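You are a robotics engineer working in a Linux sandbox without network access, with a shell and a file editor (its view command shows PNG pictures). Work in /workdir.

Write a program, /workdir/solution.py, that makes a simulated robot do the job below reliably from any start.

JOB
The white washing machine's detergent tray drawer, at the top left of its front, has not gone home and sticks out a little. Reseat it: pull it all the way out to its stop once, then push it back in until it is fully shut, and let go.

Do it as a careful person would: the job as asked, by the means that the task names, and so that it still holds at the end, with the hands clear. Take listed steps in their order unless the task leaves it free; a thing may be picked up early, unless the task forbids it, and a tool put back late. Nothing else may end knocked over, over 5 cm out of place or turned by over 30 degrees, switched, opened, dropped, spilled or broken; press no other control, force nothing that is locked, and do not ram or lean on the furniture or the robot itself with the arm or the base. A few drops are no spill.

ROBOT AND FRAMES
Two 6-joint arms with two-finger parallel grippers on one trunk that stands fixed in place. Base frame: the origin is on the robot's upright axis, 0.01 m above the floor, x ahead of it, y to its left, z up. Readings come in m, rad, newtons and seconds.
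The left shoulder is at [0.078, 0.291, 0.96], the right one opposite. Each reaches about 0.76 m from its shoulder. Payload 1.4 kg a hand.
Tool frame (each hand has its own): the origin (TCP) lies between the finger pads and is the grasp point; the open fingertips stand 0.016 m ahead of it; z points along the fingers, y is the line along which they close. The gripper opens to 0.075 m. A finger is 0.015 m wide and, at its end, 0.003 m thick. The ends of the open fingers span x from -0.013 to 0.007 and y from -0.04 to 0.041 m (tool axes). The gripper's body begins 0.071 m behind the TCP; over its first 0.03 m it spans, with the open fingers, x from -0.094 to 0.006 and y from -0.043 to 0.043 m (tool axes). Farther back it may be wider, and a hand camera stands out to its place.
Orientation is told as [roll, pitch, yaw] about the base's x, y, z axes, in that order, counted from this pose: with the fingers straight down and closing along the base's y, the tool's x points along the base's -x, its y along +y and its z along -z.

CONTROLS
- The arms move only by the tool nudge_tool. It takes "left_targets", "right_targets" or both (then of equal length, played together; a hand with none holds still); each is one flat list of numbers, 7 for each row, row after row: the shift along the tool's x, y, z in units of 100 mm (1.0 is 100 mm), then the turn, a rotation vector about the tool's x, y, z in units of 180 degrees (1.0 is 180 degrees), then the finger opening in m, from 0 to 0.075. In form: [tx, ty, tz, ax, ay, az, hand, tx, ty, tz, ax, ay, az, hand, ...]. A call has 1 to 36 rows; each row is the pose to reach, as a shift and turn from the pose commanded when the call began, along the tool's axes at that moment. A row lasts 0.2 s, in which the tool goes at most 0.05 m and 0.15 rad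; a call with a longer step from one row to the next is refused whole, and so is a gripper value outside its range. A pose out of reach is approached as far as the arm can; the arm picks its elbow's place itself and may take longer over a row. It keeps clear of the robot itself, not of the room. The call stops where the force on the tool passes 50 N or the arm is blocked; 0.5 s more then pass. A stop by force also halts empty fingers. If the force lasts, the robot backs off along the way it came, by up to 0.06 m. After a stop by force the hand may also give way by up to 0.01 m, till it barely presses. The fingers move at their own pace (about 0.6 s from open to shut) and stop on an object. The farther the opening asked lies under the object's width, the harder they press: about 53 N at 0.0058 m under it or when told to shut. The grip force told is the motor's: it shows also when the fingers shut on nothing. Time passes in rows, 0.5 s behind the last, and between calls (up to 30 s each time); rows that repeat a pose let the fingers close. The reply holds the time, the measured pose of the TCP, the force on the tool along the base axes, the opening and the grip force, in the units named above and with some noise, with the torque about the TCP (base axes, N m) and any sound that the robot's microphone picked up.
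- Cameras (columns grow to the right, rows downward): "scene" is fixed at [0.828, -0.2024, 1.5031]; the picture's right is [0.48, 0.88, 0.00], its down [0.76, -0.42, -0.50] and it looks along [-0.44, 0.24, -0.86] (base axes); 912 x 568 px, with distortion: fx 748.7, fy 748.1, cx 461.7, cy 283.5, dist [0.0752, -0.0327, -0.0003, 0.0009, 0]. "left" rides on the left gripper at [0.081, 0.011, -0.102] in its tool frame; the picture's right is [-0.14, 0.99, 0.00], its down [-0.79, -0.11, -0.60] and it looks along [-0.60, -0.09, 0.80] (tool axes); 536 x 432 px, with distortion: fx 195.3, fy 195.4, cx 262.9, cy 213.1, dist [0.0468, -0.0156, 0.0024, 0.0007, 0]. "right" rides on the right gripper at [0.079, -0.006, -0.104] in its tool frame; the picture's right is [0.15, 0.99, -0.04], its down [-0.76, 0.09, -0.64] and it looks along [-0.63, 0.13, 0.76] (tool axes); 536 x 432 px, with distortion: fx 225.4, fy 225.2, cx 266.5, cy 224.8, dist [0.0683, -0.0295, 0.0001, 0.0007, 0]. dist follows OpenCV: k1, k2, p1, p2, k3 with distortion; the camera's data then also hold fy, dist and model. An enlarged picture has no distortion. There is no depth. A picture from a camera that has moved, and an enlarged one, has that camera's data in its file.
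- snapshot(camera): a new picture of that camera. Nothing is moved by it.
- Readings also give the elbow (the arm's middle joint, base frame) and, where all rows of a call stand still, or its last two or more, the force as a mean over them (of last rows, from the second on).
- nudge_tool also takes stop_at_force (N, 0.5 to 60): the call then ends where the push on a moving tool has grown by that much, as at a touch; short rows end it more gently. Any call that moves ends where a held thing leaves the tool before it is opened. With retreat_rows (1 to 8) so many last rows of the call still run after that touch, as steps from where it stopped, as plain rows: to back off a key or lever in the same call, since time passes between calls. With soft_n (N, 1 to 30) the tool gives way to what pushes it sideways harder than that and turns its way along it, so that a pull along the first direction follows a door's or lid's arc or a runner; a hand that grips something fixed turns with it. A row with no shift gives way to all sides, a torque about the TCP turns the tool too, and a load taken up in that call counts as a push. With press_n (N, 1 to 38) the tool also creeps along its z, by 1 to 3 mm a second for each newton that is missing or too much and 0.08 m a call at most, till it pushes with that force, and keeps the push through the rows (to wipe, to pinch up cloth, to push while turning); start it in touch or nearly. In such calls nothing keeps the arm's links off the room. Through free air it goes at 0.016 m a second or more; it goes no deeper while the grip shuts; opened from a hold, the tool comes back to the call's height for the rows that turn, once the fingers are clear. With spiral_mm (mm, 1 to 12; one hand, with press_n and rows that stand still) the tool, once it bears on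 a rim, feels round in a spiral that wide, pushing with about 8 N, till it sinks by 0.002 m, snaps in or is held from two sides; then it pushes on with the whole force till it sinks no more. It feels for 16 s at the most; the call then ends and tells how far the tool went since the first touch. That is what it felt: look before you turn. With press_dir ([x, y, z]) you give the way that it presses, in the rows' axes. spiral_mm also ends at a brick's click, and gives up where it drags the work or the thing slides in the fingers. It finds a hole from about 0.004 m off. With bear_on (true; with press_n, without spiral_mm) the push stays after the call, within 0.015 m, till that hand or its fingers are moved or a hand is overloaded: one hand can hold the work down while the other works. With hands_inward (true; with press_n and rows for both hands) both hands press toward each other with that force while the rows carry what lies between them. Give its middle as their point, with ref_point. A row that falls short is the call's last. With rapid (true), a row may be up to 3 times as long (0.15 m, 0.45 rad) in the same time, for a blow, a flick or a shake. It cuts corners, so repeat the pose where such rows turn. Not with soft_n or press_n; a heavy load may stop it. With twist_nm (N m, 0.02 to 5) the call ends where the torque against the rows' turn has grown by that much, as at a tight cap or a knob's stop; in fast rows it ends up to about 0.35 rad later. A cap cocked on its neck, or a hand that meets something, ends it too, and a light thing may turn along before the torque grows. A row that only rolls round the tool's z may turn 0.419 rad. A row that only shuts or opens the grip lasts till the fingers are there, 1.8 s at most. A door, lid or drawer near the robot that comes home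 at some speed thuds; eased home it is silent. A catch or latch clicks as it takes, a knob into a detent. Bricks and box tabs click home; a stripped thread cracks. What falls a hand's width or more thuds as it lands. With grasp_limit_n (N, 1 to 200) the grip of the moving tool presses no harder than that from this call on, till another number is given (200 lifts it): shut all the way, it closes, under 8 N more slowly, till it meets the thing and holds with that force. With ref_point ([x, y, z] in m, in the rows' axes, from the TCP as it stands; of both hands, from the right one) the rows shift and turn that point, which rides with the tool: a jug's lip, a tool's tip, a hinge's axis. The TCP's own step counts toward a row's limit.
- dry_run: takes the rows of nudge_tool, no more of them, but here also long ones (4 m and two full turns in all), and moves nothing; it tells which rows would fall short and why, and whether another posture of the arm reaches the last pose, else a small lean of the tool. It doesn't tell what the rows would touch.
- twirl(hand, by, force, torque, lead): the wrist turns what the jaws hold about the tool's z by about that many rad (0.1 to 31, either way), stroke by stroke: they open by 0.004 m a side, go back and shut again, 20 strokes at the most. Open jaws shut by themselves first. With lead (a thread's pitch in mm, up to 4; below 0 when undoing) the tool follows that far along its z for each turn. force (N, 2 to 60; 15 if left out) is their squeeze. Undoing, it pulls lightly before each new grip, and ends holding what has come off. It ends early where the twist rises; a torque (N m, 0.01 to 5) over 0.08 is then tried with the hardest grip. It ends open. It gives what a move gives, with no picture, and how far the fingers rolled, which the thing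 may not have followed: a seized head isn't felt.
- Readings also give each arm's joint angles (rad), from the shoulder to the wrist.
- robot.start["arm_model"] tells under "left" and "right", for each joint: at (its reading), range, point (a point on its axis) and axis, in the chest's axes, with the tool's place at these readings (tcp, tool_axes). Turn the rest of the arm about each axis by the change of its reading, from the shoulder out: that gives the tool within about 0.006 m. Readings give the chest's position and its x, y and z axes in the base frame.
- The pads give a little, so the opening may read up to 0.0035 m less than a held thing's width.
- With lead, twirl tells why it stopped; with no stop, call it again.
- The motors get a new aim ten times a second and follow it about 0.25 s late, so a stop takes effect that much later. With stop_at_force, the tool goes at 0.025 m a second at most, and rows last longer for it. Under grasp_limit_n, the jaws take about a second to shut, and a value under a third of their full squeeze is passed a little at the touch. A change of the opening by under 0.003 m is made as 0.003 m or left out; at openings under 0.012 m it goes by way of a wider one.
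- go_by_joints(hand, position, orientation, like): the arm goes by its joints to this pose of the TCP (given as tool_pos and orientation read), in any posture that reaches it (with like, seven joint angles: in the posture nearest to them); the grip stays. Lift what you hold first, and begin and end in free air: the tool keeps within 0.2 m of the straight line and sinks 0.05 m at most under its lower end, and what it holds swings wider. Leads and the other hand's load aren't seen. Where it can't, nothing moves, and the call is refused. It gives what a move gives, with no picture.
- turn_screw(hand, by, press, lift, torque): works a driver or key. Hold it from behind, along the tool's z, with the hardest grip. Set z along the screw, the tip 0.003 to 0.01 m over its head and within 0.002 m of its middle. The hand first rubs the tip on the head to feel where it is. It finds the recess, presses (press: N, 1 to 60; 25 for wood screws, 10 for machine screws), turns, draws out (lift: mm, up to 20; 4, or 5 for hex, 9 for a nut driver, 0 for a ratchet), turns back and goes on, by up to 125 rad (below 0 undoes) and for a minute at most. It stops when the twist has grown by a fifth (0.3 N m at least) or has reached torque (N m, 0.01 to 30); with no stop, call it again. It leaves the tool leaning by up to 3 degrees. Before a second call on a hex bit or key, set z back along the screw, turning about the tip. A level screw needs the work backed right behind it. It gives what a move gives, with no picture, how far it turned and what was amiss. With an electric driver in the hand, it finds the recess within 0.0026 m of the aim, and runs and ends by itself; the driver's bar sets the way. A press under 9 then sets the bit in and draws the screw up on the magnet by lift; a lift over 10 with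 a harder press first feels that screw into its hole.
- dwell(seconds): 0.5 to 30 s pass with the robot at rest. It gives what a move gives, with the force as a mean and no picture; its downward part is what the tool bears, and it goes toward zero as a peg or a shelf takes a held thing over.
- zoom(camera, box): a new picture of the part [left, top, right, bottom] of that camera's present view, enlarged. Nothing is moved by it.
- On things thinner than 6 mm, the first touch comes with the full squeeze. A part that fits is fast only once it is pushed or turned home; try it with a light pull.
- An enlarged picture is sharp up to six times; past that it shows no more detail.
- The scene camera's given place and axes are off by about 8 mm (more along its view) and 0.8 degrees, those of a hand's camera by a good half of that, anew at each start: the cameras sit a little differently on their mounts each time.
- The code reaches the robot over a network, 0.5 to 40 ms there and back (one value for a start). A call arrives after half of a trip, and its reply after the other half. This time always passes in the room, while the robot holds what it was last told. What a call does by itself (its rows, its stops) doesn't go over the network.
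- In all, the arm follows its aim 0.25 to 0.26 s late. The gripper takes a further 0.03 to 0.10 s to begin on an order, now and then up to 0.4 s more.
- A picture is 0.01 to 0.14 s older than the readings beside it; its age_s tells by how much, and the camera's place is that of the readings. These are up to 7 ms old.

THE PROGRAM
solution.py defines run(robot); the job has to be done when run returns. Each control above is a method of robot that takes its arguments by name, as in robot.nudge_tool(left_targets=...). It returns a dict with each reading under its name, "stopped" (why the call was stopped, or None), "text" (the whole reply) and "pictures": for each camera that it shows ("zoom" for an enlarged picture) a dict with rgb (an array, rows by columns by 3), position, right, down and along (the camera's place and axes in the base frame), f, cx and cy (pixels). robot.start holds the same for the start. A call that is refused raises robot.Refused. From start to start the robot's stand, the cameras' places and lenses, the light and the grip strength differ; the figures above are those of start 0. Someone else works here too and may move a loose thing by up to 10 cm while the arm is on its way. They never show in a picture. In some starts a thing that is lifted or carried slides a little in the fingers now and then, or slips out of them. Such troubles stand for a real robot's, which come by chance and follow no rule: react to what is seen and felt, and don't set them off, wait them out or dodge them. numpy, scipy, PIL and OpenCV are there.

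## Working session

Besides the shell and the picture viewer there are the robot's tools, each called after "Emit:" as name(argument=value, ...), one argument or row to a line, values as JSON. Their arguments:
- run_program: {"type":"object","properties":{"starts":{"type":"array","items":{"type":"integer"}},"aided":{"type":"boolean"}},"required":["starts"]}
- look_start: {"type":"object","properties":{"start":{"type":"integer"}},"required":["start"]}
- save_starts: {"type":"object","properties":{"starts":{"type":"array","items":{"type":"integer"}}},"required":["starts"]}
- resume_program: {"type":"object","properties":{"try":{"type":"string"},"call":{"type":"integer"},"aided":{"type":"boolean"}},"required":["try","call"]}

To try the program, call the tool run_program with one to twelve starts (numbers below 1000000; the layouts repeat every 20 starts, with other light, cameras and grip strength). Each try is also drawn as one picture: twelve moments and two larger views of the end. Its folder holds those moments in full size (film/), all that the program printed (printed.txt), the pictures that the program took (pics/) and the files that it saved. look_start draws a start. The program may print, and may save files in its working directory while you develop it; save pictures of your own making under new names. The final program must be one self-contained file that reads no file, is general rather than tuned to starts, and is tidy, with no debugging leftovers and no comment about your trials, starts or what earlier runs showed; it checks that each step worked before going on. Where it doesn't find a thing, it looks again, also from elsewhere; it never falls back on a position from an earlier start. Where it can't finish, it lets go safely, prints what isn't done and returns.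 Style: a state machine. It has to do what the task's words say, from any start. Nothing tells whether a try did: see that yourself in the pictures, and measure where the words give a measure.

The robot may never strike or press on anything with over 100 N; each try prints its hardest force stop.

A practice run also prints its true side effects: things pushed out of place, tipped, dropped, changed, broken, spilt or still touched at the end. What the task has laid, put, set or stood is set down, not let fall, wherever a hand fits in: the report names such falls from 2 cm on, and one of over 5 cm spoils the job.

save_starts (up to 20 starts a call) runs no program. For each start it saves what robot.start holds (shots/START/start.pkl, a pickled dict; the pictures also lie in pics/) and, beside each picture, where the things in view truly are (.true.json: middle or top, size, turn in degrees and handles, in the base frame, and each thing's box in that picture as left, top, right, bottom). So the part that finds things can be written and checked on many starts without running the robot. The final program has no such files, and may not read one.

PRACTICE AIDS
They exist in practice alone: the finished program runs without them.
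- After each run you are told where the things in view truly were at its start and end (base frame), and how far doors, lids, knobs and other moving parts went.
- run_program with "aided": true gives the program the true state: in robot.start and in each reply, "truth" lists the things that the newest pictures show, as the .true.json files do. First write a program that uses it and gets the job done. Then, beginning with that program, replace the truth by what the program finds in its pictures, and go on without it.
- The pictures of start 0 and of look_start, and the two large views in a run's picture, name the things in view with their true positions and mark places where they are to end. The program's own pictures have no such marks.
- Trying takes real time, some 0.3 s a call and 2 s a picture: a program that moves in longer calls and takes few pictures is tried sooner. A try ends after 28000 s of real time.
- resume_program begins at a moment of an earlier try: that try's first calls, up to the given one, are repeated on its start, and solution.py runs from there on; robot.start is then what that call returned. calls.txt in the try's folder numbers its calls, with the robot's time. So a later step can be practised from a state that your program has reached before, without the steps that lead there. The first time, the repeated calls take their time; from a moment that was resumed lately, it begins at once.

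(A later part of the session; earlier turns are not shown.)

```bash
cd /workdir && wc main.py devlog.py && cat main.py
```

```text
  808  4653 38489 main.py
   38   231  2043 devlog.py
  846  4884 40532 total
"""Reseat the washing machine's detergent drawer: out to its stop once, then fully shut.

The right hand does the job and its camera does the seeing. The room's straight edges tell how
the hand is truly turned, the lettering on the drawer's front serves as a range mark, and the
grip ridge under it is pinched from above and below. Both ends of the travel are found by feel.

"Room axes" are (into the machine, to the left, up). A "spot" is where the lettering shows when
the front is seen square on: (right, down, length), each divided by the distance to the front.
"""
from enum import Enum, auto

import cv2
import numpy as np
from scipy.ndimage import gaussian_filter, label
from scipy.optimize import least_squares
from scipy.signal import find_peaks
from scipy.spatial.transform import Rotation

UP = np.array([0.0, 0.0, 1.0])
FINGERS_DOWN = np.diag([-1.0, 1.0, -1.0])
TIP_AHEAD = 0.016           # fingertips ahead of the TCP
TIP_THICKNESS = 0.004       # of a finger just behind its end
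ROW_SECONDS = 0.2
MOST_ROWS = 34              # moving rows in a call; two more let the arm settle

LOOKOUT = np.array([0.30, 0.04, -0.03])     # TCP from the shoulder's upright axis, when looking around
LOOKOUT_HEADING, LOOKOUT_PITCH = 0.45, 0.55
LOOKS = ((0.0, 0.0), (0.35, 0.0), (-0.35, 0.0),             # (swing about the shoulder, drop)
         (0.15, 0.08), (-0.15, 0.08), (0.5, 0.08), (-0.7, 0.04))

PRINT_PIXELS = 160          # length of the lettering in its stored picture
PRINT_SHAPE = (48, 184)

OPENING = 0.028             # of the fingers on their way to the ridge
TIP_OVER_RIDGE = 0.005      # where the upper fingertip meets the front to grip
PRESS_OVER_RIDGE = 0.024    # where the shut fingertips meet it to press
HELD_GAPS = (0.008, 0.021)  # finger gaps that mean the ridge is held
LEAST_STROKE, MOST_STROKE = 0.07, 0.25
LEAST_SEATING, MOST_SEATING = 0.006, 0.06   # how much deeper than it was found the drawer goes
STOP_FORCE = 8.0            # over the sliding force, to tell the outer stop
SEAT_FORCE = 14.0           # over the sliding force, to press the drawer home
MOST_FORCE = 38.0


def unit(v):
    v = np.asarray(v, float)
    return v / np.linalg.norm(v, axis=-1, keepdims=True)


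def turn(vector):
    return Rotation.from_rotvec(vector).as_matrix()


def turn_vector(matrix):
    return Rotation.from_matrix(matrix).as_rotvec()


class View:
    """A hand camera picture, with the camera's place in the tool frame."""

    def __init__(self, picture, tcp, axes, gap):
        self.tcp, self.axes, self.gap = tcp, axes, gap
        self.gray = np.asarray(picture["rgb"], np.float32).mean(axis=2)
        self.focal = np.array([picture["f"], picture.get("fy", picture["f"])], float)
        self.centre = np.array([picture["cx"], picture["cy"]], float)
        self.dist = np.asarray(picture.get("dist", np.zeros(5)), float)
        camera = np.array([picture["right"], picture["down"], picture["along"]], float).T
        self.mount = Rotation.from_matrix(axes.T @ camera).as_matrix()
        self.eye = axes.T @ (np.asarray(picture["position"], float) - tcp)

    def rays(self, pixels):
        """Directions in the tool frame for pixels."""
        flat = (np.asarray(pixels, float).reshape(-1, 1, 2) - self.centre) / self.focal
        flat = cv2.undistortPoints(flat, np.eye(3), self.dist).reshape(-1, 2)
        return unit(np.c_[flat, np.ones(len(flat))] @ self.mount.T)

    def pixels(self, rays):
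        """Pixels for directions in the tool frame; far outside for those the lens can't see."""
        local = np.asarray(rays, float) @ self.mount
        depth = np.maximum(local[..., 2], 1e-6)
        x, y = local[..., 0] / depth, local[..., 1] / depth
        k1, k2, p1, p2, k3 = self.dist
        r2 = np.minimum(x * x + y * y, 3.0)
        gain = 1 + r2 * (k1 + r2 * (k2 + r2 * k3))
        bent = np.stack([x * gain + 2 * p1 * x * y + p2 * (r2 + 2 * x * x),
                         y * gain + p1 * (r2 + 2 * y * y) + 2 * p2 * x * y], axis=-1)
        return np.where((x * x + y * y < 25)[..., None], bent * self.focal + self.centre, -1e4)

    def gripper_mask(self):
        """True where the hand itself may be in the picture."""
        half = self.gap / 2
        hull = [[x, side * (half + wide), z] for side in (-1, 1) for x, wide, z in
                ((0.008, 0.01, 0.024), (0.01, 0.035, -0.045), (-0.01, 0.055, -0.075), (-0.05, 0.06, -0.14))]
        outline = cv2.convexHull(self.pixels(np.array(hull) - self.eye).astype(np.int32))
        return cv2.fillConvexPoly(np.zeros(self.gray.shape, np.uint8), outline, 1) > 0


def straight_edges(view):
    """The room's straight edges: normals of their planes of sight (base axes), scaled by length."""
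    lifted = (255 * np.sqrt(view.gray / 255)).astype(np.uint8)
    lifted = cv2.createCLAHE(3.0, (4, 4)).apply(cv2.GaussianBlur(lifted, (0, 0), 0.7))
    found = cv2.createLineSegmentDetector().detect(lifted)[0]
    ends = np.zeros((0, 2, 2)) if found is None else found.reshape(-1, 2, 2)
    middle = np.clip(ends.mean(axis=1).astype(int), 0, np.array(view.gray.shape[::-1]) - 1)
    keep = ~view.gripper_mask()[middle[:, 1], middle[:, 0]]
    keep &= np.linalg.norm(ends[:, 0] - ends[:, 1], axis=1) > 14
    keep &= np.linalg.norm((ends - view.centre) / view.focal, axis=2).max(axis=1) < 1.6
    if not keep.any():
        return np.zeros((0, 3))
    return np.cross(view.rays(ends[keep, 0]), view.rays(ends[keep, 1])) @ view.axes.T


def fit_room(edges, guess, doubt):
    """Refine the turn from read base axes to room axes, so that the edges run along the latter."""
    normals, lengths = unit(edges), np.linalg.norm(edges, axis=1)
    spread = np.hypot(0.003, 0.0012 / lengths)
    change = np.zeros(3)
    for gate in (0.04, 0.025, 0.012):
        misses = np.abs(normals @ (turn(change) @ guess).T)
        along = misses.argmin(axis=1)
        used = np.flatnonzero(misses.min(axis=1) < gate + spread)

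        def residuals(x):
            miss = (normals @ (turn(x) @ guess).T)[used, along[used]] / spread[used]
            return np.r_[miss / (1 + miss ** 2 / 4) ** 0.25, x / doubt]

        change = least_squares(residuals, change, x_scale=0.01).x
    return turn(change) @ guess


def find_room(edges):
    """The turn from read base axes to axes that are upright and square to the furniture."""
    normals, lengths = unit(edges), np.linalg.norm(edges, axis=1)
    tilts = np.radians(np.arange(-9, 9.1, 1.5))
    leans = turn([[a, b, 0] for a in tilts for b in tilts])
    yaws = turn(np.radians(np.arange(0, 90, 1.0))[:, None] * UP)
    trials = (yaws[:, None] @ leans[None]).reshape(-1, 3, 3)
    misses = np.abs(trials @ normals.T).min(axis=1)
    best = trials[np.argmax(np.exp(-(misses / 0.02) ** 2) @ lengths)]
    return fit_room(edges, best, 0.1)


def sight_lines(centre, step, shape):
    """Room directions (ahead, left, up) of a grid on the front, given in tangents (right, down)."""
    rows, columns = np.indices(shape, float)
    right = centre[0] + (columns - (shape[1] - 1) / 2) * step
    down = centre[1] + (rows - (shape[0] - 1) / 2) * step
    return np.stack([np.ones(shape), -right, -down], axis=-1)


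def flatten(view, room, centre, step, shape):
    """The furniture's front as if seen square on, and where it shows clear of the hand."""
    pixels = view.pixels(sight_lines(centre, step, shape) @ room @ view.axes).astype(np.float32)
    middle = pixels[shape[0] // 2, shape[1] // 2:shape[1] // 2 + 2]
    density = float(np.clip(np.linalg.norm(middle[1] - middle[0]), 0.1, 4))
    source = cv2.GaussianBlur(view.gray, (0, 0), 0.4 * density) if density > 1.2 else view.gray
    flat = cv2.remap(source, pixels, None, cv2.INTER_CUBIC, borderMode=cv2.BORDER_REPLICATE)
    clear = cv2.remap((~view.gripper_mask()).astype(np.uint8), pixels, None, cv2.INTER_NEAREST) > 0
    return np.maximum(flat, 1), clear, density


def ink(flat, size):
    """How much darker thin marks are than the ground they lie on, and that ground."""
    smooth = cv2.GaussianBlur(flat, (0, 0), 1.0)
    ground = cv2.morphologyEx(smooth, cv2.MORPH_CLOSE, np.ones((size, size), np.uint8))
    return 1 - smooth / ground, ground


def level_marks(flat, clear, size, darkness):
    """Boxes of dark, level streaks that stand alone on a light, plain ground; the likeliest first."""
    dark, ground = ink(flat, size)
    marks = cv2.morphologyEx((dark > darkness).astype(np.uint8), cv2.MORPH_CLOSE,
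                             np.ones((3, size // 2 | 1), np.uint8))
    light = np.median(flat[clear]) if clear.any() else 255
    found = []
    for x, y, w, h, _ in cv2.connectedComponentsWithStats(marks)[2][1:]:
        rim = max(4, w // 8)
        if w < 1.5 * size or not 2.5 < w / h < 14 or min(x, y) < rim:
            continue
        around = np.s_[y - rim:y + h + rim, x - rim:x + w + rim]
        ring = np.ones(dark[around].shape, bool)
        ring[rim - 1:rim + h + 1, rim - 1:rim + w + 1] = False
        low, middle, high = np.percentile(ground[around][ring], [5, 50, 95])
        if clear[y:y + h, x - 2:x + w + 2].all() and low > 0.55 * high and middle > 0.8 * light:
            contrast = dark[y:y + h, x:x + w].mean() - 2 * dark[around][ring].mean()
            found.append((contrast * middle * low / high, (x, y, w, h)))
    return [box for _, box in sorted(found, reverse=True)], dark


def box_spot(box, centre, step, shape):
    """A box of a flattened picture as a spot: right, down and length, in tangents."""
    x, y, w, h = box
    return np.array([centre[0] + (x + (w - shape[1]) / 2) * step,
                     centre[1] + (y + (h - shape[0]) / 2) * step, w * step])


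def print_candidates(view, room):
    """Spots in a wide picture that may be a line of print."""
    grid = (0.0, 0.4), 1 / 350, (640, 900)
    flat, clear, _ = flatten(view, room, *grid)
    return [box_spot(box, *grid) for box in level_marks(flat, clear, 15, 0.09)[0]]


def read_print(view, room, spot):
    """If lettering shows at the spot: its exact spot and a picture of its ink, else None."""
    grid = spot[:2], spot[2] / 240, (160, 440)
    flat, clear, _ = flatten(view, room, *grid)
    boxes, dark = level_marks(flat, clear, 51, 0.15)
    for x, y, w, h in boxes:
        line = dark[y + h // 2:y + h * 3 // 4 + 1, x:x + w].mean(axis=0)
        strokes = len(find_peaks(line, prominence=0.25 * line.max())[0])
        if w > 150 and strokes >= 7:
            spot = box_spot((x, y, w, h), *grid)
            flat = flatten(view, room, spot[:2], spot[2] / PRINT_PIXELS, PRINT_SHAPE)[0]
            return spot, ink(flat, 21)[0]
    return None


def track_print(view, room, pattern, spot, slack):
    """The spot of the known lettering near where it is expected, else None."""
    step, shape = spot[2] / PRINT_PIXELS, (300, 480)
    flat, _, density = flatten(view, room, spot[:2], step, shape)
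    dark, ground = ink(flat, 27)
    level = np.median(ground[shape[0] // 2 - 30:shape[0] // 2 + 30, shape[1] // 2 - 60:shape[1] // 2 + 60])
    light = cv2.erode((ground > 0.45 * level).astype(np.uint8), np.ones((9, 9), np.uint8))
    pattern = cv2.GaussianBlur(pattern, (0, 0), 0.6 / min(density, 1))
    best = (-1, None)
    for scale in np.exp(np.arange(-slack, slack + 1e-6, 0.02)):
        sized = cv2.resize(pattern, None, fx=scale, fy=scale)
        _, score, _, corner = cv2.minMaxLoc(cv2.matchTemplate(dark, sized, cv2.TM_CCOEFF_NORMED))
        if score > best[0]:
            best = (score, np.float32([[scale, 0, corner[0]], [0, scale, corner[1]]]))
    try:
        score, warp = cv2.findTransformECC(pattern, dark, best[1], cv2.MOTION_AFFINE,
                                           (cv2.TERM_CRITERIA_COUNT | cv2.TERM_CRITERIA_EPS, 60, 1e-6), light, 5)
    except cv2.error:
        return None
    if score < 0.9 or abs(warp[1, 1] / warp[0, 0] - 1) > 0.3:
        return None
    middle = warp @ [(PRINT_SHAPE[1] - 1) / 2, (PRINT_SHAPE[0] - 1) / 2, 1]
    return np.r_[spot[:2] + (middle - (np.array(shape[::-1]) - 1) / 2) * step, spot[2] * warp[0, 0]]


def find_ridge(view, room, spot, print_length):
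    """The grip ridge under the print: the middle of the line where its top meets the front,
    from the print's middle (room axes). None if no such light bar shows."""
    cell, shape, below = 0.0005, (180, 440), 0.068
    tangent = spot[2] / print_length
    flat, clear, _ = flatten(view, room, spot[:2] + [0, below * tangent], cell * tangent, shape)
    slope = gaussian_filter(np.log(flat), (2, 4), order=(1, 0)) * clear
    columns = np.s_[shape[1] // 2 - 60:shape[1] // 2 + 60]
    profile = slope[:, columns].sum(axis=1) / np.maximum(clear[:, columns].sum(axis=1), 30)
    noise = np.median(np.abs(profile))
    for top in find_peaks(profile[:-30], height=max(0.45 * profile.max(), 4 * noise))[0]:
        bottom = top + 14 + int(np.argmin(profile[top + 14:top + 42]))
        runs, _ = label(slope[max(top - 2, 0):top + 3].max(axis=0) > 0.35 * profile[top])
        run = np.flatnonzero(runs == 1 + np.argmax(np.bincount(runs)[1:]))
        if profile[bottom] < -0.25 * profile[top] and 0.04 < len(run) * cell < 0.16:
            right = (run.mean() - (shape[1] - 1) / 2) * cell
            down = below + (top - (shape[0] - 1) / 2) * cell
            return np.array([0, -right, -down])
    return None


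def find_fingertips(view):
    """The point between the fingertips in the tool frame as this camera sees it, else None."""
    cell, size = 0.0002, 400
    sight = np.array([0, 0, TIP_AHEAD]) - view.eye
    across = np.array([0.0, 1.0, 0.0])
    outward = unit(np.cross(across, sight))
    rows, columns = (np.indices((size, size)) - (size - 1) / 2) * cell
    pixels = view.pixels(sight + rows[..., None] * outward + columns[..., None] * across)
    flat = cv2.remap(view.gray, pixels.astype(np.float32), None, cv2.INTER_LINEAR,
                     borderMode=cv2.BORDER_REPLICATE)
    flat = cv2.GaussianBlur(flat, (0, 0), 1.5)
    near = np.abs(rows) < 0.018
    finger, ground = np.percentile(flat[near], [3, 60])
    for share in (0.35, 0.28, 0.22, 0.16, 0.1):
        parts, count = label((flat < finger + share * (ground - finger)) & near)
        tips = []
        for part in (parts == k for k in range(1, count + 1)):
            end = part & (rows > rows[part].max() - 0.0015)
            shank = part & (rows > rows[part].max() - 0.008)
            if rows[part].min() < -0.017 and 20e-6 < shank.sum() * cell ** 2 < 60e-6:
                tips.append((rows[part].max(), columns[end].mean(), shank.sum()))
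        if len(tips) == 2 and abs(tips[0][0] - tips[1][0]) < 0.0015 and 0.8 < tips[0][2] / tips[1][2] < 1.25:
            middle = np.mean(tips, axis=0)
            scale = (view.gap + TIP_THICKNESS) / abs(tips[0][1] - tips[1][1])
            if abs(scale - 1) < 0.12:
                return view.eye + (sight + middle[0] * outward + middle[1] * across) * scale
    return None


def hand_axes(heading, pitch):
< truncated lines 299-494 >
..., ValueError, cv2.error) as reason:
                print(f"Giving up: {reason}")
                state = State.END if state is State.WITHDRAW else State.WITHDRAW
        if not self.pulled_out:
            print("Not done: the drawer has not been pulled out to its stop.")
        if not self.shut:
            print("Not done: the drawer has not been shut.")
        else:
            print("Done: the drawer was pulled out to its stop and is shut.")

    # States

    def search(self):
        """Look for lettering with a grip ridge under it; each visit looks from another place."""
        arm = self.arm
        swing, drop = LOOKS[(self.visits[State.SEARCH] - 1) % len(LOOKS)]
        arm.go(arm.shoulder() + turn(swing * UP) @ LOOKOUT - drop * UP,
               hand_axes(LOOKOUT_HEADING + swing, LOOKOUT_PITCH), opening=OPENING)
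        view = arm.view()
        edges = straight_edges(view)
        if len(edges) < 10:
            return State.SEARCH
        rooms = turn(np.outer(np.arange(4) * np.pi / 2, UP)) @ find_room(edges)
        facing = rooms[:, 0] @ view.axes @ view.mount[:, 2]
        for room in rooms[np.argsort(-facing)[:2]]:
            for spot in print_candidates(view, room)[:4]:
                enlarged = arm.enlarge(view, room, spot)
                lettering = read_print(enlarged, room, spot)
                if lettering is not None:
                    self.drawer = self.take_range(enlarged, edges, room, *lettering)
                    return State.SEARCH if self.drawer is None else State.SURVEY
        return State.SEARCH

    def survey(self):
        """Come nearer in the grip's attitude and measure the front, the ridge and the fingertips."""
        arm, drawer = self.arm, self.drawer
        self.choose_attitude(nearest=-0.16, farthest=0.04)
        views, ridges = [], []
        for clearance, height in ((0.15, 0.025), (0.11, 0.015), (0.075, 0.01), (0.045, 0.01)):
            arm.go(self.tcp_for(clearance, height), self.grip_axes)
            view = arm.view()
            spot = drawer.sight(view, slack=0.25)
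            if spot is None:
                return State.SEARCH
            views.append((view, spot))
            if 0.06 < clearance < 0.13:
                ridges.append((arm.enlarge(view, drawer.room, spot), spot))
            if len(views) == 3:
                drawer.triangulate(views, heading_doubt=0.03)
        edges = np.vstack([straight_edges(view) for view, _ in views])
        drawer.room = fit_room(edges, drawer.room, doubt=0.03)
        sightings = self.track_again(views)
        if len(sightings) < 3 or drawer.triangulate(sightings, heading_doubt=0.1) > 0.004:
            return State.SEARCH
        ridges = [find_ridge(view, drawer.room, spot, drawer.print_length)
                  for view, spot in self.track_again(ridges) + sightings[1:3]]
        ridges = [ridge for ridge in ridges if ridge is not None]
        if not ridges:
            return State.SEARCH
        drawer.ridge = np.array([0, ridges[0][1], np.median([ridge[2] for ridge in ridges])])
        tips = (find_fingertips(view) for view, _ in views)
        self.tip_sightings += [tip for tip in tips if tip is not None]
        if self.found_at is None:
            self.found_at = drawer.middle.copy()
        return State.PRESS if self.pulled_out else State.REACH

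    def reach(self):
        """Steer by the camera till the upper fingertip rests on the front, just over the ridge."""
        arm, drawer = self.arm, self.drawer
        free_force = self.push_along(drawer.inward)
        for _ in range(25):
            ahead, left, up = self.tip_to_front(TIP_OVER_RIDGE)
            if ahead < 0.02 and abs(up) > 0.0045:
                arm.shift(drawer.level @ [ahead - 0.045, 0, 0])
                return State.REACH if self.look() else State.SEARCH
            step = float(np.clip(0.45 * ahead, 0.003, 0.03))
            arm.shift(drawer.level @ [step, left * (ahead > 0.015), 0.8 * up], speed=0.03)
            if not self.look():
                return State.RELEASE
            left_over = self.tip_to_front(TIP_OVER_RIDGE)[0]
            pressing = self.push_along(drawer.inward) - free_force > 6
            if left_over > 0.018:
                free_force = self.push_along(drawer.inward)
            elif left_over > 0.008 and pressing:
                return State.RELEASE
            elif left_over < -0.006 or pressing or (left_over < 0.005 and ahead - left_over < 0.5 * step):
                return State.GRIP
        return State.RELEASE

    def grip(self):
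        """Pinch the ridge, following up so that the slanted upper finger stays at the front."""
        arm, inward = self.arm, self.drawer.inward
        arm.shift(inward * 0.001 * (2 + self.missed_grips), opening=0.02)
        arm.shift(inward * 0.001, opening=0.0)
        if self.holding():
            return State.PULL
        self.missed_grips += 1
        return State.RELEASE

    def pull(self):
        """Draw the drawer out till it stands firm against a pull."""
        arm, drawer = self.arm, self.drawer
        outward, hold = -drawer.inward, drawer.middle - arm.tcp
        feel = self.lean(outward, self.stop_force(), gripping=True)
        while feel is Feel.SLIDES and self.drawn() < MOST_STROKE:
            if self.stroke(outward, 0.04) or not self.holding():
                drawer.middle = arm.tcp + hold
                feel = self.lean(outward, self.stop_force(), gripping=True)
            if feel is not Feel.LOST:
                drawer.middle = arm.tcp + hold
        if feel is Feel.LOST:
            return State.RELEASE
        if not LEAST_STROKE < self.drawn() < MOST_STROKE:
            raise Unable(f"no outer stop where one can be; the drawer came {self.drawn():.3f} m")
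        self.pulled_out = True
        print(f"The drawer met its stop after {self.drawn():.3f} m.")
        return State.PUSH

    def push(self):
        """Slide the drawer back by its ridge and ease it home."""
        arm, drawer = self.arm, self.drawer
        hold = drawer.middle - arm.tcp
        self.ease_off(-drawer.inward)
        feel = self.lean(drawer.inward, self.seat_force(), gripping=True)
        while feel is Feel.SLIDES and self.drawn() > -MOST_SEATING:
            if self.stroke(drawer.inward, 0.04) or not self.holding():
                drawer.middle = arm.tcp + hold
                feel = self.lean(drawer.inward, self.seat_force(), gripping=True)
            drawer.middle = arm.tcp + hold
        return State.RELEASE

    def release(self):
        """Let go, back away and see where the drawer stands."""
        self.let_go(0.045)
        if not self.look():
            return State.SEARCH
        if not self.pulled_out and self.drawn() > LEAST_STROKE:
            # Pulling free of the grip twice at the same place also shows the stop.
            self.pulled_out = self.slipped_at is not None and abs(self.drawn() - self.slipped_at) < 0.004
            self.slipped_at = self.drawn()
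        return State.PRESS if self.pulled_out else State.REACH

    def press(self):
        """Press the front home with the shut fingertips, which can't drag it when they leave."""
        arm, drawer = self.arm, self.drawer
        arm.shift(opening=0.0)
        for clearance in (0.03, 0.016):
            arm.go(self.tcp_for(clearance, PRESS_OVER_RIDGE), speed=0.05)
            if not self.look():
                return State.RELEASE
        hold = drawer.middle - self.tcp_for(0.0, PRESS_OVER_RIDGE)
        feel = Feel.SLIDES
        while feel is Feel.SLIDES and self.drawn() > -MOST_SEATING:
            halted = self.stroke(drawer.inward, 0.03)
            drawer.middle = arm.tcp + hold
            if halted:
                feel = self.lean(drawer.inward, self.seat_force(), gripping=False)
        if feel is not Feel.FIRM:
            return State.RELEASE
        self.ease_off(drawer.inward)
        return State.CHECK

    def check(self):
        """See that the drawer stands deeper than it was found, and stays there untouched."""
        seen = self.look()
        pressed = self.drawn()
        self.arm.shift(-0.045 * self.drawer.inward, speed=0.05)
        if not self.look():
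            return State.SEARCH
        sprang_back = seen and self.drawn() > pressed + 0.005
        if sprang_back or self.drawn() > -LEAST_SEATING:
            return State.PRESS
        self.shut = True
        print(f"The drawer is home, {-self.drawn():.3f} m deeper than it was found.")
        return State.WITHDRAW

    def withdraw(self):
        """Take the hand well clear of the machine."""
        if self.found_at is not None:
            if self.tip_to_front(0.0)[0] < 0.025:
                self.let_go(0.03)
            clearance = self.tip_to_front(0.0)[0]
            self.arm.shift(self.drawer.level @ [min(clearance - 0.14, 0), 0, 0.04], opening=OPENING)
        return State.END

    # Seeing

    def take_range(self, first, edges, room, spot, pattern):
        """Step toward the lettering, whose growth tells its distance; a Drawer if it is on one."""
        arm = self.arm
        sight = unit([1, -spot[0], -spot[1]]) @ room
        arm.shift(0.09 * sight, touch=25)
        view = arm.view()
        rooms = turn(np.outer(np.arange(4) * np.pi / 2, UP)) @ find_room(np.vstack([edges, straight_edges(view)]))
        room = rooms[np.argmax(rooms[:, 0] @ room[0])]
        ahead, left, up = room @ sight
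        lettering = read_print(first, room, np.array([-left / ahead, -up / ahead, spot[2]]))
        if lettering is None:
            return None
        spot, pattern = lettering
        guess = spot * [1, 1, 1.25]
        second = arm.enlarge(view, room, guess)
        nearer = track_print(second, room, pattern, guess, slack=0.2)
        if nearer is None:
            return None
        drawer = Drawer(room, pattern)
        drawer.triangulate([(first, spot), (second, nearer)], heading_doubt=0.01)
        if not 0.03 < drawer.print_length < 0.18 or np.linalg.norm(drawer.middle - arm.shoulder()) > 0.9:
            return None
        drawer.ridge = find_ridge(second, room, nearer, drawer.print_length)
        return None if drawer.ridge is None else drawer

    def track_again(self, sightings):
        """The same (view, spot) pairs under the latest room axes."""
        drawer = self.drawer
        again = [(view, track_print(view, drawer.room, drawer.pattern, spot, 0.1)) for view, spot in sightings]
        return [(view, spot) for view, spot in again if spot is not None]

    def look(self):
        """Refresh the drawer's place from a new picture; False if it doesn't show in two."""
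        return any(self.drawer.sight(self.arm.view()) is not None for _ in range(2))

    # Geometry

    def choose_attitude(self, nearest, farthest):
        """Take the flattest, squarest grip with which the arm can follow the ridge that far."""
        drawer = self.drawer
        ridge = drawer.middle + drawer.level @ drawer.ridge + (self.drawn() - TIP_AHEAD) * drawer.inward
        choices = [(heading, pitch) for heading in (0, -8, 8, -16) for pitch in range(14, 33, 3)]
        least = np.inf
        for heading, pitch in sorted(choices, key=lambda choice: choice[1] + 0.6 * abs(choice[0])):
            axes = drawer.room.T @ hand_axes(np.radians(heading), np.radians(pitch))
            short = max(self.arm.shortfall(ridge + depth * drawer.inward, axes) for depth in (nearest, farthest))
            if short < least - 0.001:
                least, self.grip_axes = short, axes
            if short < 0.001:
                return

    def drawn(self):
        """How much farther out the drawer stands than it was found."""
        return 0.0 if self.found_at is None else (self.found_at - self.drawer.middle) @ self.drawer.inward

    def tcp_for(self, clearance, height, axes=None):
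        """The TCP's place that puts the upper fingertip so far before the front and over the ridge."""
        drawer = self.drawer
        axes = self.grip_axes if axes is None else axes
        between = np.median(self.tip_sightings, axis=0) if self.tip_sightings else [0, 0, TIP_AHEAD]
        tip = drawer.room @ axes @ (between - np.array([0, self.arm.gap / 2, 0]))
        return drawer.middle + drawer.level @ (drawer.ridge + [-clearance, 0, height] - tip)

    def tip_to_front(self, height):
        """The way, in room axes, from the upper fingertip to the front at that height over the ridge."""
        return self.drawer.level.T @ (self.tcp_for(0.0, height, self.arm.axes) - self.arm.tcp)

    # Feeling

    def holding(self):
        return HELD_GAPS[0] < self.arm.gap < HELD_GAPS[1]

    def push_along(self, way):
        return -self.arm.force @ way

    def stop_force(self):
        """The pull that shows the outer stop; where none can be yet, the drawer is merely stiff."""
        return MOST_FORCE if self.drawn() < LEAST_STROKE else min(self.sliding_force + STOP_FORCE, MOST_FORCE)

    def seat_force(self):
        """The push that shows the drawer home; where it can't be yet, it is merely stiff."""
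        return MOST_FORCE if self.drawn() > -LEAST_SEATING else min(self.sliding_force + SEAT_FORCE, MOST_FORCE)

    def stroke(self, way, length):
        """Slide on slowly; True if something held the hand up."""
        arm = self.arm
        start = arm.tcp
        arm.shift(way * length, speed=0.015, touch=7)
        if arm.stopped or (arm.tcp - start) @ way < length - 0.004:
            return True
        if self.holding():
            self.sliding_force = self.push_along(way)
        return False

    def lean(self, way, force, gripping):
        """Build up force in small steps till it is reached, the hand moves on or the ridge is lost."""
        arm = self.arm
        start = arm.tcp
        for _ in range(20):
            if gripping and not self.holding():
                return Feel.LOST
            if (arm.tcp - start) @ way > 0.008:
                return Feel.SLIDES
            if self.push_along(way) >= force:
                return Feel.FIRM
            arm.shift(way * 0.003)
            if arm.fell_short:
                break
        return Feel.LOST

    def ease_off(self, way):
        """Take the commanded pose back till the hand hardly pushes that way any more."""
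        for _ in range(8):
            excess = self.push_along(way) - 3
            if excess < 0:
                return
            self.arm.shift(-way * np.clip(excess * 0.0005, 0.0015, 0.008), speed=0.03)

    def let_go(self, clearance):
        """Unload the hand, open it and back straight away from the front."""
        arm, inward = self.arm, self.drawer.inward
        self.ease_off(-inward)
        self.ease_off(inward)
        if self.holding():
            arm.shift(opening=arm.gap + 0.006)
            arm.shift(-0.003 * inward, opening=OPENING)
        arm.shift(inward * min(self.tip_to_front(0.0)[0] - clearance, -0.015), speed=0.04)
        arm.shift(opening=OPENING)


def run(robot):
    Reseat(robot).run()
```

```bash
cd /workdir && cat devlog.py && ls runs | tail -8 && cat runs/010_start7/printed.txt && cat runs/010_start7/dev.txt | cut -c1-220
```

```text
# ---- development logging ----
def _wrap():
    import pickle
    np.set_printoptions(precision=1, suppress=True, linewidth=200)
    L = open('dev.txt', 'w'); job = {}; pics = []
    def out(*a): print(*a, file=L, flush=True)
    for st in State:
        n = st.name.lower()
        if hasattr(Reseat, n):
            def mk(f, n):
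                def g(self):
                    job['j'] = self; out('==', n); r = f(self); d = self.drawer
                    if n in ('search', 'survey') and d is not None:
                        out('  L %.1f head %.1f' % (d.print_length*1e3, np.degrees(d.heading)), 'mid', d.middle*1e3, 'ridge', d.ridge*1e3, 'tips', len(self.tip_sightings), np.median(self.tip_sightings or [[0,0,0]],axis=0)*1e3,
                            'att', None if self.grip_axes is None else np.degrees(np.arcsin((d.room@self.grip_axes)[1:,2])))
                    return r
                return g
            setattr(Reseat, n, mk(getattr(Reseat, n), n))
    sh, rd = Arm.shift, Arm.read
    def read(self, reply): self.reply = reply; rd(self, reply)
    def shift(self, way=(0,0,0), **kw):
        sh(self, way, **kw); j = job['j']; d = j.drawer; r = self.reply
        F = d.level.T if d is not None else np.eye(3); o = j.found_at if j.found_at is not None else np.zeros(3)
        now = [x['now'] for x in r.get('truth', []) if 'drawer' in x['name']]
        out('  t', r['t'], 'cmd', F@np.array(way)*1e3, 'pos', F@(self.tcp-o)*1e3, 'F', F@self.force, 'gap %.1f' % (self.gap*1e3), *now, (self.stopped or '')[31:66], 'SHORT '+r['text'][r['text'].find('out of reach'):][:160] if self.fell_short else '', r.get('heard', ''))
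    Arm.shift, Arm.read = shift, read
    lk = Reseat.look
    def look(self):
        r = lk(self); out('     look', r, 'tip', self.tip_to_front(TIP_OVER_RIDGE)*1e3, 'drawn %.1f' % (self.drawn()*1e3)); return r
    Reseat.look = look
    vi = View.__init__
    def init(self, *a):
        vi(self, *a)
        with open('views.pkl', 'ab') as f: pickle.dump(a, f)
    View.__init__ = init
_wrap()
009_start19
009_start22
009_start27
009_start36
009_start42
010_start0
010_start2
010_start7
The drawer met its stop after 0.129 m.
The drawer is home, 0.018 m deeper than it was found.
Done: the drawer was pulled out to its stop and is shut.
== search
  t 4.8 cmd [ 21.2 -57.6  40.9] pos [ 360.3 -259.7  930.5] F [ 2.1  1.2 -0.3] gap 28.4 0.0191   
  t 9.6 cmd [ 61.5  54.3 -37. ] pos [ 418.7 -206.4  891.4] F [-2.8 -1.9  2.1] gap 28.4 0.0191   
  L 79.5 head 50.8 mid [717.7 -19.9 759.7] ridge [  0.   -1.  -54.8] tips 0 [0. 0. 0.] att None
== survey
  t 13.9 cmd [ 164.8 -112.  -171.3] pos [ 275.3 -568.9  730.3] F [-0.6  2.8  4. ] gap 28.4 0.0191   
  t 15.4 cmd [ 25.4  -3.9 -15.7] pos [ 297.9 -576.7  715.7] F [-3.6  1.6  3.1] gap 28.4 0.0191   
  t 17.1 cmd [38.9  7.1 -5.9] pos [ 337.8 -569.6  709.9] F [-3.2  1.7  3.6] gap 28.4 0.0191   
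  t 18.7 cmd [27.9 -1.3 -0.3] pos [ 355.3 -576.8  709.4] F [-2.9  1.4  2. ] gap 28.4 0.0191   
  L 79.6 head 50.9 mid [715.8 -28.9 763.1] ridge [  0.   -7.8 -53.8] tips 3 [ 0.1  0.7 15.5] att [ -7.2 -15.1]
== reach
  t 20.9 cmd [20.7 -7.9 -3.2] pos [-44.3  -5.4 -56.8] F [-4.4  2.5  3.6] gap 28.4 0.0191   
     look True tip [25.4 -0.1 -0.3] drawn 0.6
  t 22.4 cmd [11.4 -0.1 -0.2] pos [-32.3  -5.2 -56.4] F [-6.1  3.   5.4] gap 28.4 0.0191   
     look True tip [13.3 -0.6 -0.5] drawn 0.7
  t 23.6 cmd [ 6.   0.  -0.4] pos [-26.6  -5.8 -57.9] F [-5.6  3.1  4.1] gap 28.4 0.0191   
     look True tip [ 7.5 -0.2  1.2] drawn 0.7
  t 24.9 cmd [3.4 0.  0.9] pos [-23.   -5.7 -57.1] F [-4.8  1.9  4.6] gap 28.4 0.0191   
     look True tip [ 4.2 -0.4  0.5] drawn 0.5
  t 26.1 cmd [ 3.  -0.   0.4] pos [-21.   -5.8 -56.9] F [-8.   3.8  5.2] gap 28.5 0.0183   
     look True tip [ 2.8 -0.2 -0.1] drawn -0.2
== grip
  t 27.4 cmd [ 2. -0.  0.] pos [-19.1  -6.2 -56.6] F [-6.6  3.1  4.3] gap 20.5 0.0177   
  t 28.5 cmd [ 1. -0.  0.] pos [-17.8  -6.6 -54.4] F [-7.2  3.7  4.1] gap 13.2 0.0171   
== pull
  t 29.7 cmd [-3.  0.  0.] pos [-18.   -6.6 -54.1] F [ 2.1 -2.9  0. ] gap 13.1 0.0171   
  t 30.8 cmd [-3.  0.  0.] pos [-19.4  -6.9 -53.9] F [ 5.4 -3.7  0.9] gap 13.0 0.0183   
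  t 32.0 cmd [-3.  0.  0.] pos [-22.7  -7.  -53.9] F [ 7.1 -3.9  0.2] gap 12.9 0.0214   
  t 33.1 cmd [-3.  0.  0.] pos [-26.5  -6.7 -54. ] F [ 7.  -4.3  0. ] gap 12.9 0.025   
  t 36.9 cmd [-40.  -0.   0.] pos [-66.2  -7.2 -54.5] F [ 4.6 -2.5  0.3] gap 12.8 0.0637   
  t 40.6 cmd [-40.  -0.   0.] pos [-106.2   -6.6  -55.1] F [ 4.7 -3.1 -0.6] gap 12.8 0.1029   
  t 44.4 cmd [-40.  -0.   0.] pos [-145.    -6.   -55.4] F [ 3.4 -1.2 -0.1] gap 12.9 0.1415   
  t 45.5 cmd [-40.  -0.   0.] pos [-146.3   -5.6  -55.3] F [ 0.6 -0.8 -0.4] gap 12.9 0.1429 the force on the tool changed by as  
  t 46.6 cmd [-3.  0.  0.] pos [-146.5   -5.9  -55.2] F [ 4.2 -0.9 -0.6] gap 12.9 0.1429   
  t 47.8 cmd [-3.  0.  0.] pos [-146.8   -5.9  -55. ] F [ 9.  -3.6 -0.7] gap 12.9 0.1429   
  t 49.0 cmd [-3.  0.  0.] pos [-147.    -6.1  -54.9] F [13.  -6.1 -2.2] gap 12.9 0.1429   
== push
  t 50.1 cmd [5. 0. 0.] pos [-146.6   -5.9  -55.1] F [ 5.7 -3.5  1.1] gap 12.9 0.1429   
  t 51.2 cmd [ 1.5 -0.   0. ] pos [-146.6   -5.8  -55.2] F [ 4.4 -1.9 -0.3] gap 12.9 0.1429   
  t 52.4 cmd [ 1.5 -0.   0. ] pos [-146.2   -5.7  -55.3] F [ 1.2 -0.6  0.4] gap 12.9 0.1429   
  t 53.6 cmd [ 3. -0.  0.] pos [-145.9   -5.4  -55.5] F [-1.   1.1  0.8] gap 12.9 0.1429   
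  t 54.7 cmd [ 3. -0.  0.] pos [-144.8   -4.2  -55.5] F [-4.7  5.2  2.6] gap 12.9 0.1429   
  t 55.9 cmd [ 3. -0.  0.] pos [-142.3   -3.9  -55.3] F [-5.1  3.9  4. ] gap 12.9 0.1406   
  t 57.0 cmd [ 3. -0.  0.] pos [-139.2   -3.7  -55.5] F [-4.4  3.9  3.6] gap 12.9 0.1378   
  t 58.2 cmd [ 3. -0.  0.] pos [-136.5   -3.8  -55.3] F [-5.5  3.1  3.7] gap 12.9 0.1349   
  t 61.9 cmd [40.  0.  0.] pos [-95.   -5.  -54.9] F [-5.8  3.8  3.9] gap 12.9 0.0936   
  t 63.3 cmd [40.  0.  0.] pos [-88.9  -6.1 -54.6] F [ 2.3 -1.7 -0.7] gap 12.8 0.0867 the force on the tool changed by as  
  t 64.4 cmd [ 3. -0.  0.] pos [-88.5  -5.7 -54.7] F [-1.5  0.9  0.1] gap 12.8 0.0867   
  t 65.6 cmd [ 3. -0.  0.] pos [-87.9  -5.1 -54.9] F [-6.8  3.4  4. ] gap 12.8 0.0867   
  t 66.7 cmd [ 3. -0.  0.] pos [-84.7  -5.2 -54.7] F [-5.5  4.4  4. ] gap 12.8 0.0833   
  t 67.9 cmd [ 3. -0.  0.] pos [-82.4  -5.6 -54.7] F [-6.8  3.4  3.9] gap 12.8 0.0809   
  t 69.0 cmd [ 3. -0.  0.] pos [-79.5  -5.2 -54.7] F [-6.4  3.9  3.8] gap 12.8 0.0779   
  t 70.2 cmd [40.  0.  0.] pos [-74.2  -6.8 -54.5] F [1.9 0.  0.8] gap 12.8 0.0719 the force on the tool changed by as  
  t 71.3 cmd [ 3. -0.  0.] pos [-73.3  -5.7 -54.5] F [-2.9  1.1  1.6] gap 12.8 0.0719   
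  t 72.5 cmd [ 3. -0.  0.] pos [-71.7  -5.5 -54.7] F [-5.6  3.1  2.9] gap 12.8 0.0704   
  t 73.7 cmd [ 3. -0.  0.] pos [-68.9  -5.4 -54.8] F [-5.5  3.8  3.7] gap 12.8 0.0676   
  t 74.8 cmd [ 3. -0.  0.] pos [-66.2  -5.6 -54.6] F [-7.4  3.7  3. ] gap 12.8 0.0648   
  t 77.2 cmd [40.  0.  0.] pos [-45.4  -8.  -54.6] F [-0.2  0.7  1.3] gap 12.6 0.0427 the force on the tool changed by as  
  t 78.3 cmd [ 3. -0.  0.] pos [-44.   -6.2 -54. ] F [-3.9  1.2  1. ] gap 12.6 0.0427   
  t 79.5 cmd [ 3. -0.  0.] pos [-42.8  -6.1 -54.3] F [-7.7  4.2  3.5] gap 12.6 0.0417   
  t 80.6 cmd [ 3. -0.  0.] pos [-39.4  -6.3 -54.3] F [-7.2  4.2  4.4] gap 12.6 0.0382   
  t 81.8 cmd [ 3. -0.  0.] pos [-36.4  -6.4 -54.2] F [-7.1  4.   4. ] gap 12.6 0.0351   
  t 82.8 cmd [40.  0.  0.] pos [-35.1  -7.5 -53.7] F [ 5.9 -3.1 -0.2] gap 12.6 0.0331 the force on the tool changed by as  
  t 83.9 cmd [ 3. -0.  0.] pos [-34.7  -6.4 -54.2] F [-2.   1.6  1. ] gap 12.6 0.0331   
  t 85.0 cmd [ 3. -0.  0.] pos [-33.   -6.3 -54.5] F [-8.8  4.5  3.2] gap 12.6 0.0317   
  t 86.2 cmd [ 3. -0.  0.] pos [-29.5  -6.8 -54.2] F [-8.   5.2  4.1] gap 12.6 0.0281   
  t 87.3 cmd [ 3. -0.  0.] pos [-25.9  -6.5 -54.2] F [-8.3  4.6  4.2] gap 12.6 0.0249   
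  t 88.3 cmd [40.  0.  0.] pos [-25.4  -7.4 -53.9] F [ 1.6 -1.8 -0.1] gap 12.6 0.0233 the force on the tool changed by as  
  t 89.5 cmd [ 3. -0.  0.] pos [-24.6  -6.6 -54. ] F [-4.4  2.1  1.1] gap 12.6 0.0233   
  t 90.6 cmd [ 3. -0.  0.] pos [-22.8  -6.6 -54.1] F [-7.9  4.   3.6] gap 12.6 0.0215   
  t 91.8 cmd [ 3. -0.  0.] pos [-19.8  -6.7 -54.1] F [-8.4  4.5  3.5] gap 12.6 0.0185   
  t 92.9 cmd [ 3. -0.  0.] pos [-16.3  -7.  -54. ] F [-7.5  3.3  2.8] gap 12.6 0.015   
  t 93.9 cmd [40.  0.  0.] pos [-15.4  -7.3 -53.7] F [ 4.7 -3.6  0. ] gap 12.6 0.0136 the force on the tool changed by as  
  t 95.0 cmd [ 3. -0.  0.] pos [-15.   -6.8 -53.8] F [-5.3  2.8  0.7] gap 12.6 0.0135   
  t 96.2 cmd [ 3. -0.  0.] pos [-12.   -6.8 -53.7] F [-6.4  4.3  3.3] gap 12.6 0.0109   
  t 97.3 cmd [ 3. -0.  0.] pos [ -9.1  -6.8 -53.7] F [-8.9  4.9  3.8] gap 12.6 0.0079   
  t 98.5 cmd [ 3. -0.  0.] pos [ -6.1  -7.  -53.8] F [-9.2  4.3  5. ] gap 12.6 0.0047   
  t 99.5 cmd [40.  0.  0.] pos [ -5.4  -7.1 -53.7] F [ 1.4 -0.4 -0.2] gap 12.6 0.0037 the force on the tool changed by as  
  t 100.6 cmd [ 3. -0.  0.] pos [ -4.5  -7.  -53.9] F [-11.2   6.1   5.7] gap 12.6 0.0032   
  t 101.8 cmd [ 3. -0.  0.] pos [ -2.  -7. -54.] F [-15.1   8.4   7.1] gap 12.6 0.0009   
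  t 102.9 cmd [ 3. -0.  0.] pos [ -0.7  -7.1 -54.4] F [-22.  12.   9.] gap 12.6 -0.0   
== release
  t 104.3 cmd [-8.  0.  0.] pos [ -3.9  -7.9 -53.7] F [ 3.3 -2.   0. ] gap 12.6 0.0016   
  t 106.5 cmd [0. 0. 0.] pos [ -3.8  -7.8 -53.4] F [ 0.  -0.4  0. ] gap 18.7 0.0016   
  t 107.6 cmd [-3.  0.  0.] pos [ -8.5  -6.9 -59.9] F [ 6.4 -2.9 -5.2] gap 27.7 0.0043   
  t 109.6 cmd [-37.3   0.    0. ] pos [-46.8  -3.8 -67. ] F [ 3.8 -2.7 -4.3] gap 27.7 0.0043   
  t 110.7 cmd [0. 0. 0.] pos [-46.8  -3.8 -67. ] F [ 4.  -2.1 -5.4] gap 27.7 0.0043   
     look True tip [42.2 -4.8 11.6] drawn -13.6
== press
  t 112.2 cmd [0. 0. 0.] pos [-46.8  -3.9 -66.7] F [ 4.4 -1.9 -4.6] gap 0.0 0.0043   
  t 114.1 cmd [15.7 -5.4 43.7] pos [-32.  -10.8 -18.8] F [ 3.5 -3.  -4.2] gap 0.0 0.0043   
     look True tip [ 31.1   3.2 -24.2] drawn -13.8
  t 115.6 cmd [15.2  2.8 -5. ] pos [-12.9 -12.9  -1.1] F [-3.8  2.9  4.6] gap 0.0 0.0043   
     look False tip [ 11.9   5.3 -42.4] drawn -13.8
== release
  t 117.2 cmd [-1.5  0.   0. ] pos [-13. -13.  -1.] F [-1.2  0.3  2. ] gap 0.0 0.0043   
  t 119.1 cmd [-33.  -0.   0.] pos [-49.5  -6.4 -25.5] F [ 3.8 -2.1 -3.2] gap 0.0 0.0043   
  t 120.5 cmd [0. 0. 0.] pos [-50.3  -5.8 -26. ] F [ 4.7 -2.6 -4.4] gap 28.1 0.0043   
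     look True tip [ 45.1  -3.1 -30.6] drawn -13.1
== press
  t 122.3 cmd [0. 0. 0.] pos [-50.2  -5.9 -25.5] F [ 3.1 -2.  -3.1] gap 0.0 0.0043   
  t 123.7 cmd [18.7 -3.7  1.4] pos [-28.8 -16.2   0.7] F [-4.7  2.1  3.7] gap 0.0 0.0043   
     look False tip [ 27.1   7.1 -44.4] drawn -13.1
== release
  t 125.3 cmd [-1.5  0.   0. ] pos [-28.9 -16.4   0.6] F [-3.7  1.6  3.6] gap 0.0 0.0043   
  t 126.4 cmd [-1.5  0.   0. ] pos [-29.  -16.4   0.7] F [-0.7  0.9  2. ] gap 0.0 0.0043   
  t 128.0 cmd [-17.6   0.    0. ] pos [-53.   -8.7 -28.4] F [ 3.8 -2.7 -3.9] gap 0.0 0.0043   
  t 129.3 cmd [0. 0. 0.] pos [-52.5  -9.2 -25.6] F [ 4.2 -2.5 -4.4] gap 28.1 0.0043   
     look True tip [ 47.3   0.5 -31. ] drawn -13.1
== press
  t 131.2 cmd [0. 0. 0.] pos [-52.7  -9.3 -25.6] F [ 4.6 -2.  -3.7] gap 0.0 0.0043   
  t 132.7 cmd [21.1 -0.1  1.6] pos [-30.1 -15.5  -2.4] F [-5.7  1.8  4.2] gap 0.0 0.0043   
     look True tip [ 29.6   9.3 -42.4] drawn -14.2
  t 134.4 cmd [ 13.7   9.  -22.9] pos [-16.   -6.2 -25.2] F [-4.2  2.4  3.3] gap 0.0 0.0043   
     look True tip [ 15.4  -0.4 -19. ] drawn -14.1
  t 135.4 cmd [30.  0.  0.] pos [-15.6  -6.7 -27.3] F [ 4.3 -2.7 -2.7] gap 0.0 0.0043 the force on the tool changed by as  
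  t 136.6 cmd [ 3. -0.  0.] pos [-14.8  -6.2 -27.9] F [-2.9  2.5  1.6] gap 0.0 0.0043   
  t 137.7 cmd [ 3. -0.  0.] pos [ -9.4  -8.9 -19.3] F [-3.1  2.4  2.9] gap 0.0 0.0043   
  t 138.9 cmd [ 3. -0.  0.] pos [ -6.   -9.4 -17.1] F [-6.3  2.1  4.8] gap 0.0 0.0043   
  t 140.0 cmd [30.  0.  0.] pos [ -4.6  -8.2 -21. ] F [-0.6  0.1  0.9] gap 0.0 0.0034 the force on the tool changed by as  
  t 141.1 cmd [ 3. -0.  0.] pos [ -2.   -9.3 -18. ] F [-2.3  1.2  2. ] gap 0.0 0.0033   
  t 142.3 cmd [ 3. -0.  0.] pos [ -1.1  -9.3 -18.4] F [-12.1   6.5   6.6] gap 0.0 0.0027   
  t 143.4 cmd [ 3. -0.  0.] pos [  1.3  -9.5 -18.5] F [-14.5   7.2   6.7] gap 0.0 0.0005   
  t 144.6 cmd [ 3. -0.  0.] pos [  1.9  -9.7 -18.9] F [-24.3  11.9  10.2] gap 0.0 -0.0   
  t 145.9 cmd [-8.  0.  0.] pos [ -1.5  -9.  -22.7] F [ 3.3 -3.  -3. ] gap 0.0 -0.0   
== check
     look True tip [  5.1   1.7 -20.5] drawn -18.4
  t 148.0 cmd [-45.  -0.   0.] pos [-46.2  -4.7 -31. ] F [ 3.3 -3.1 -4.9] gap 0.0 -0.0   
     look True tip [ 49.1  -4.6 -12.2] drawn -17.6
== withdraw
  t 150.0 cmd [-90.9  -0.   40. ] pos [-137.6   -5.3   10. ] F [ 2.8 -1.9 -4.1] gap 28.1 -0.0   
```

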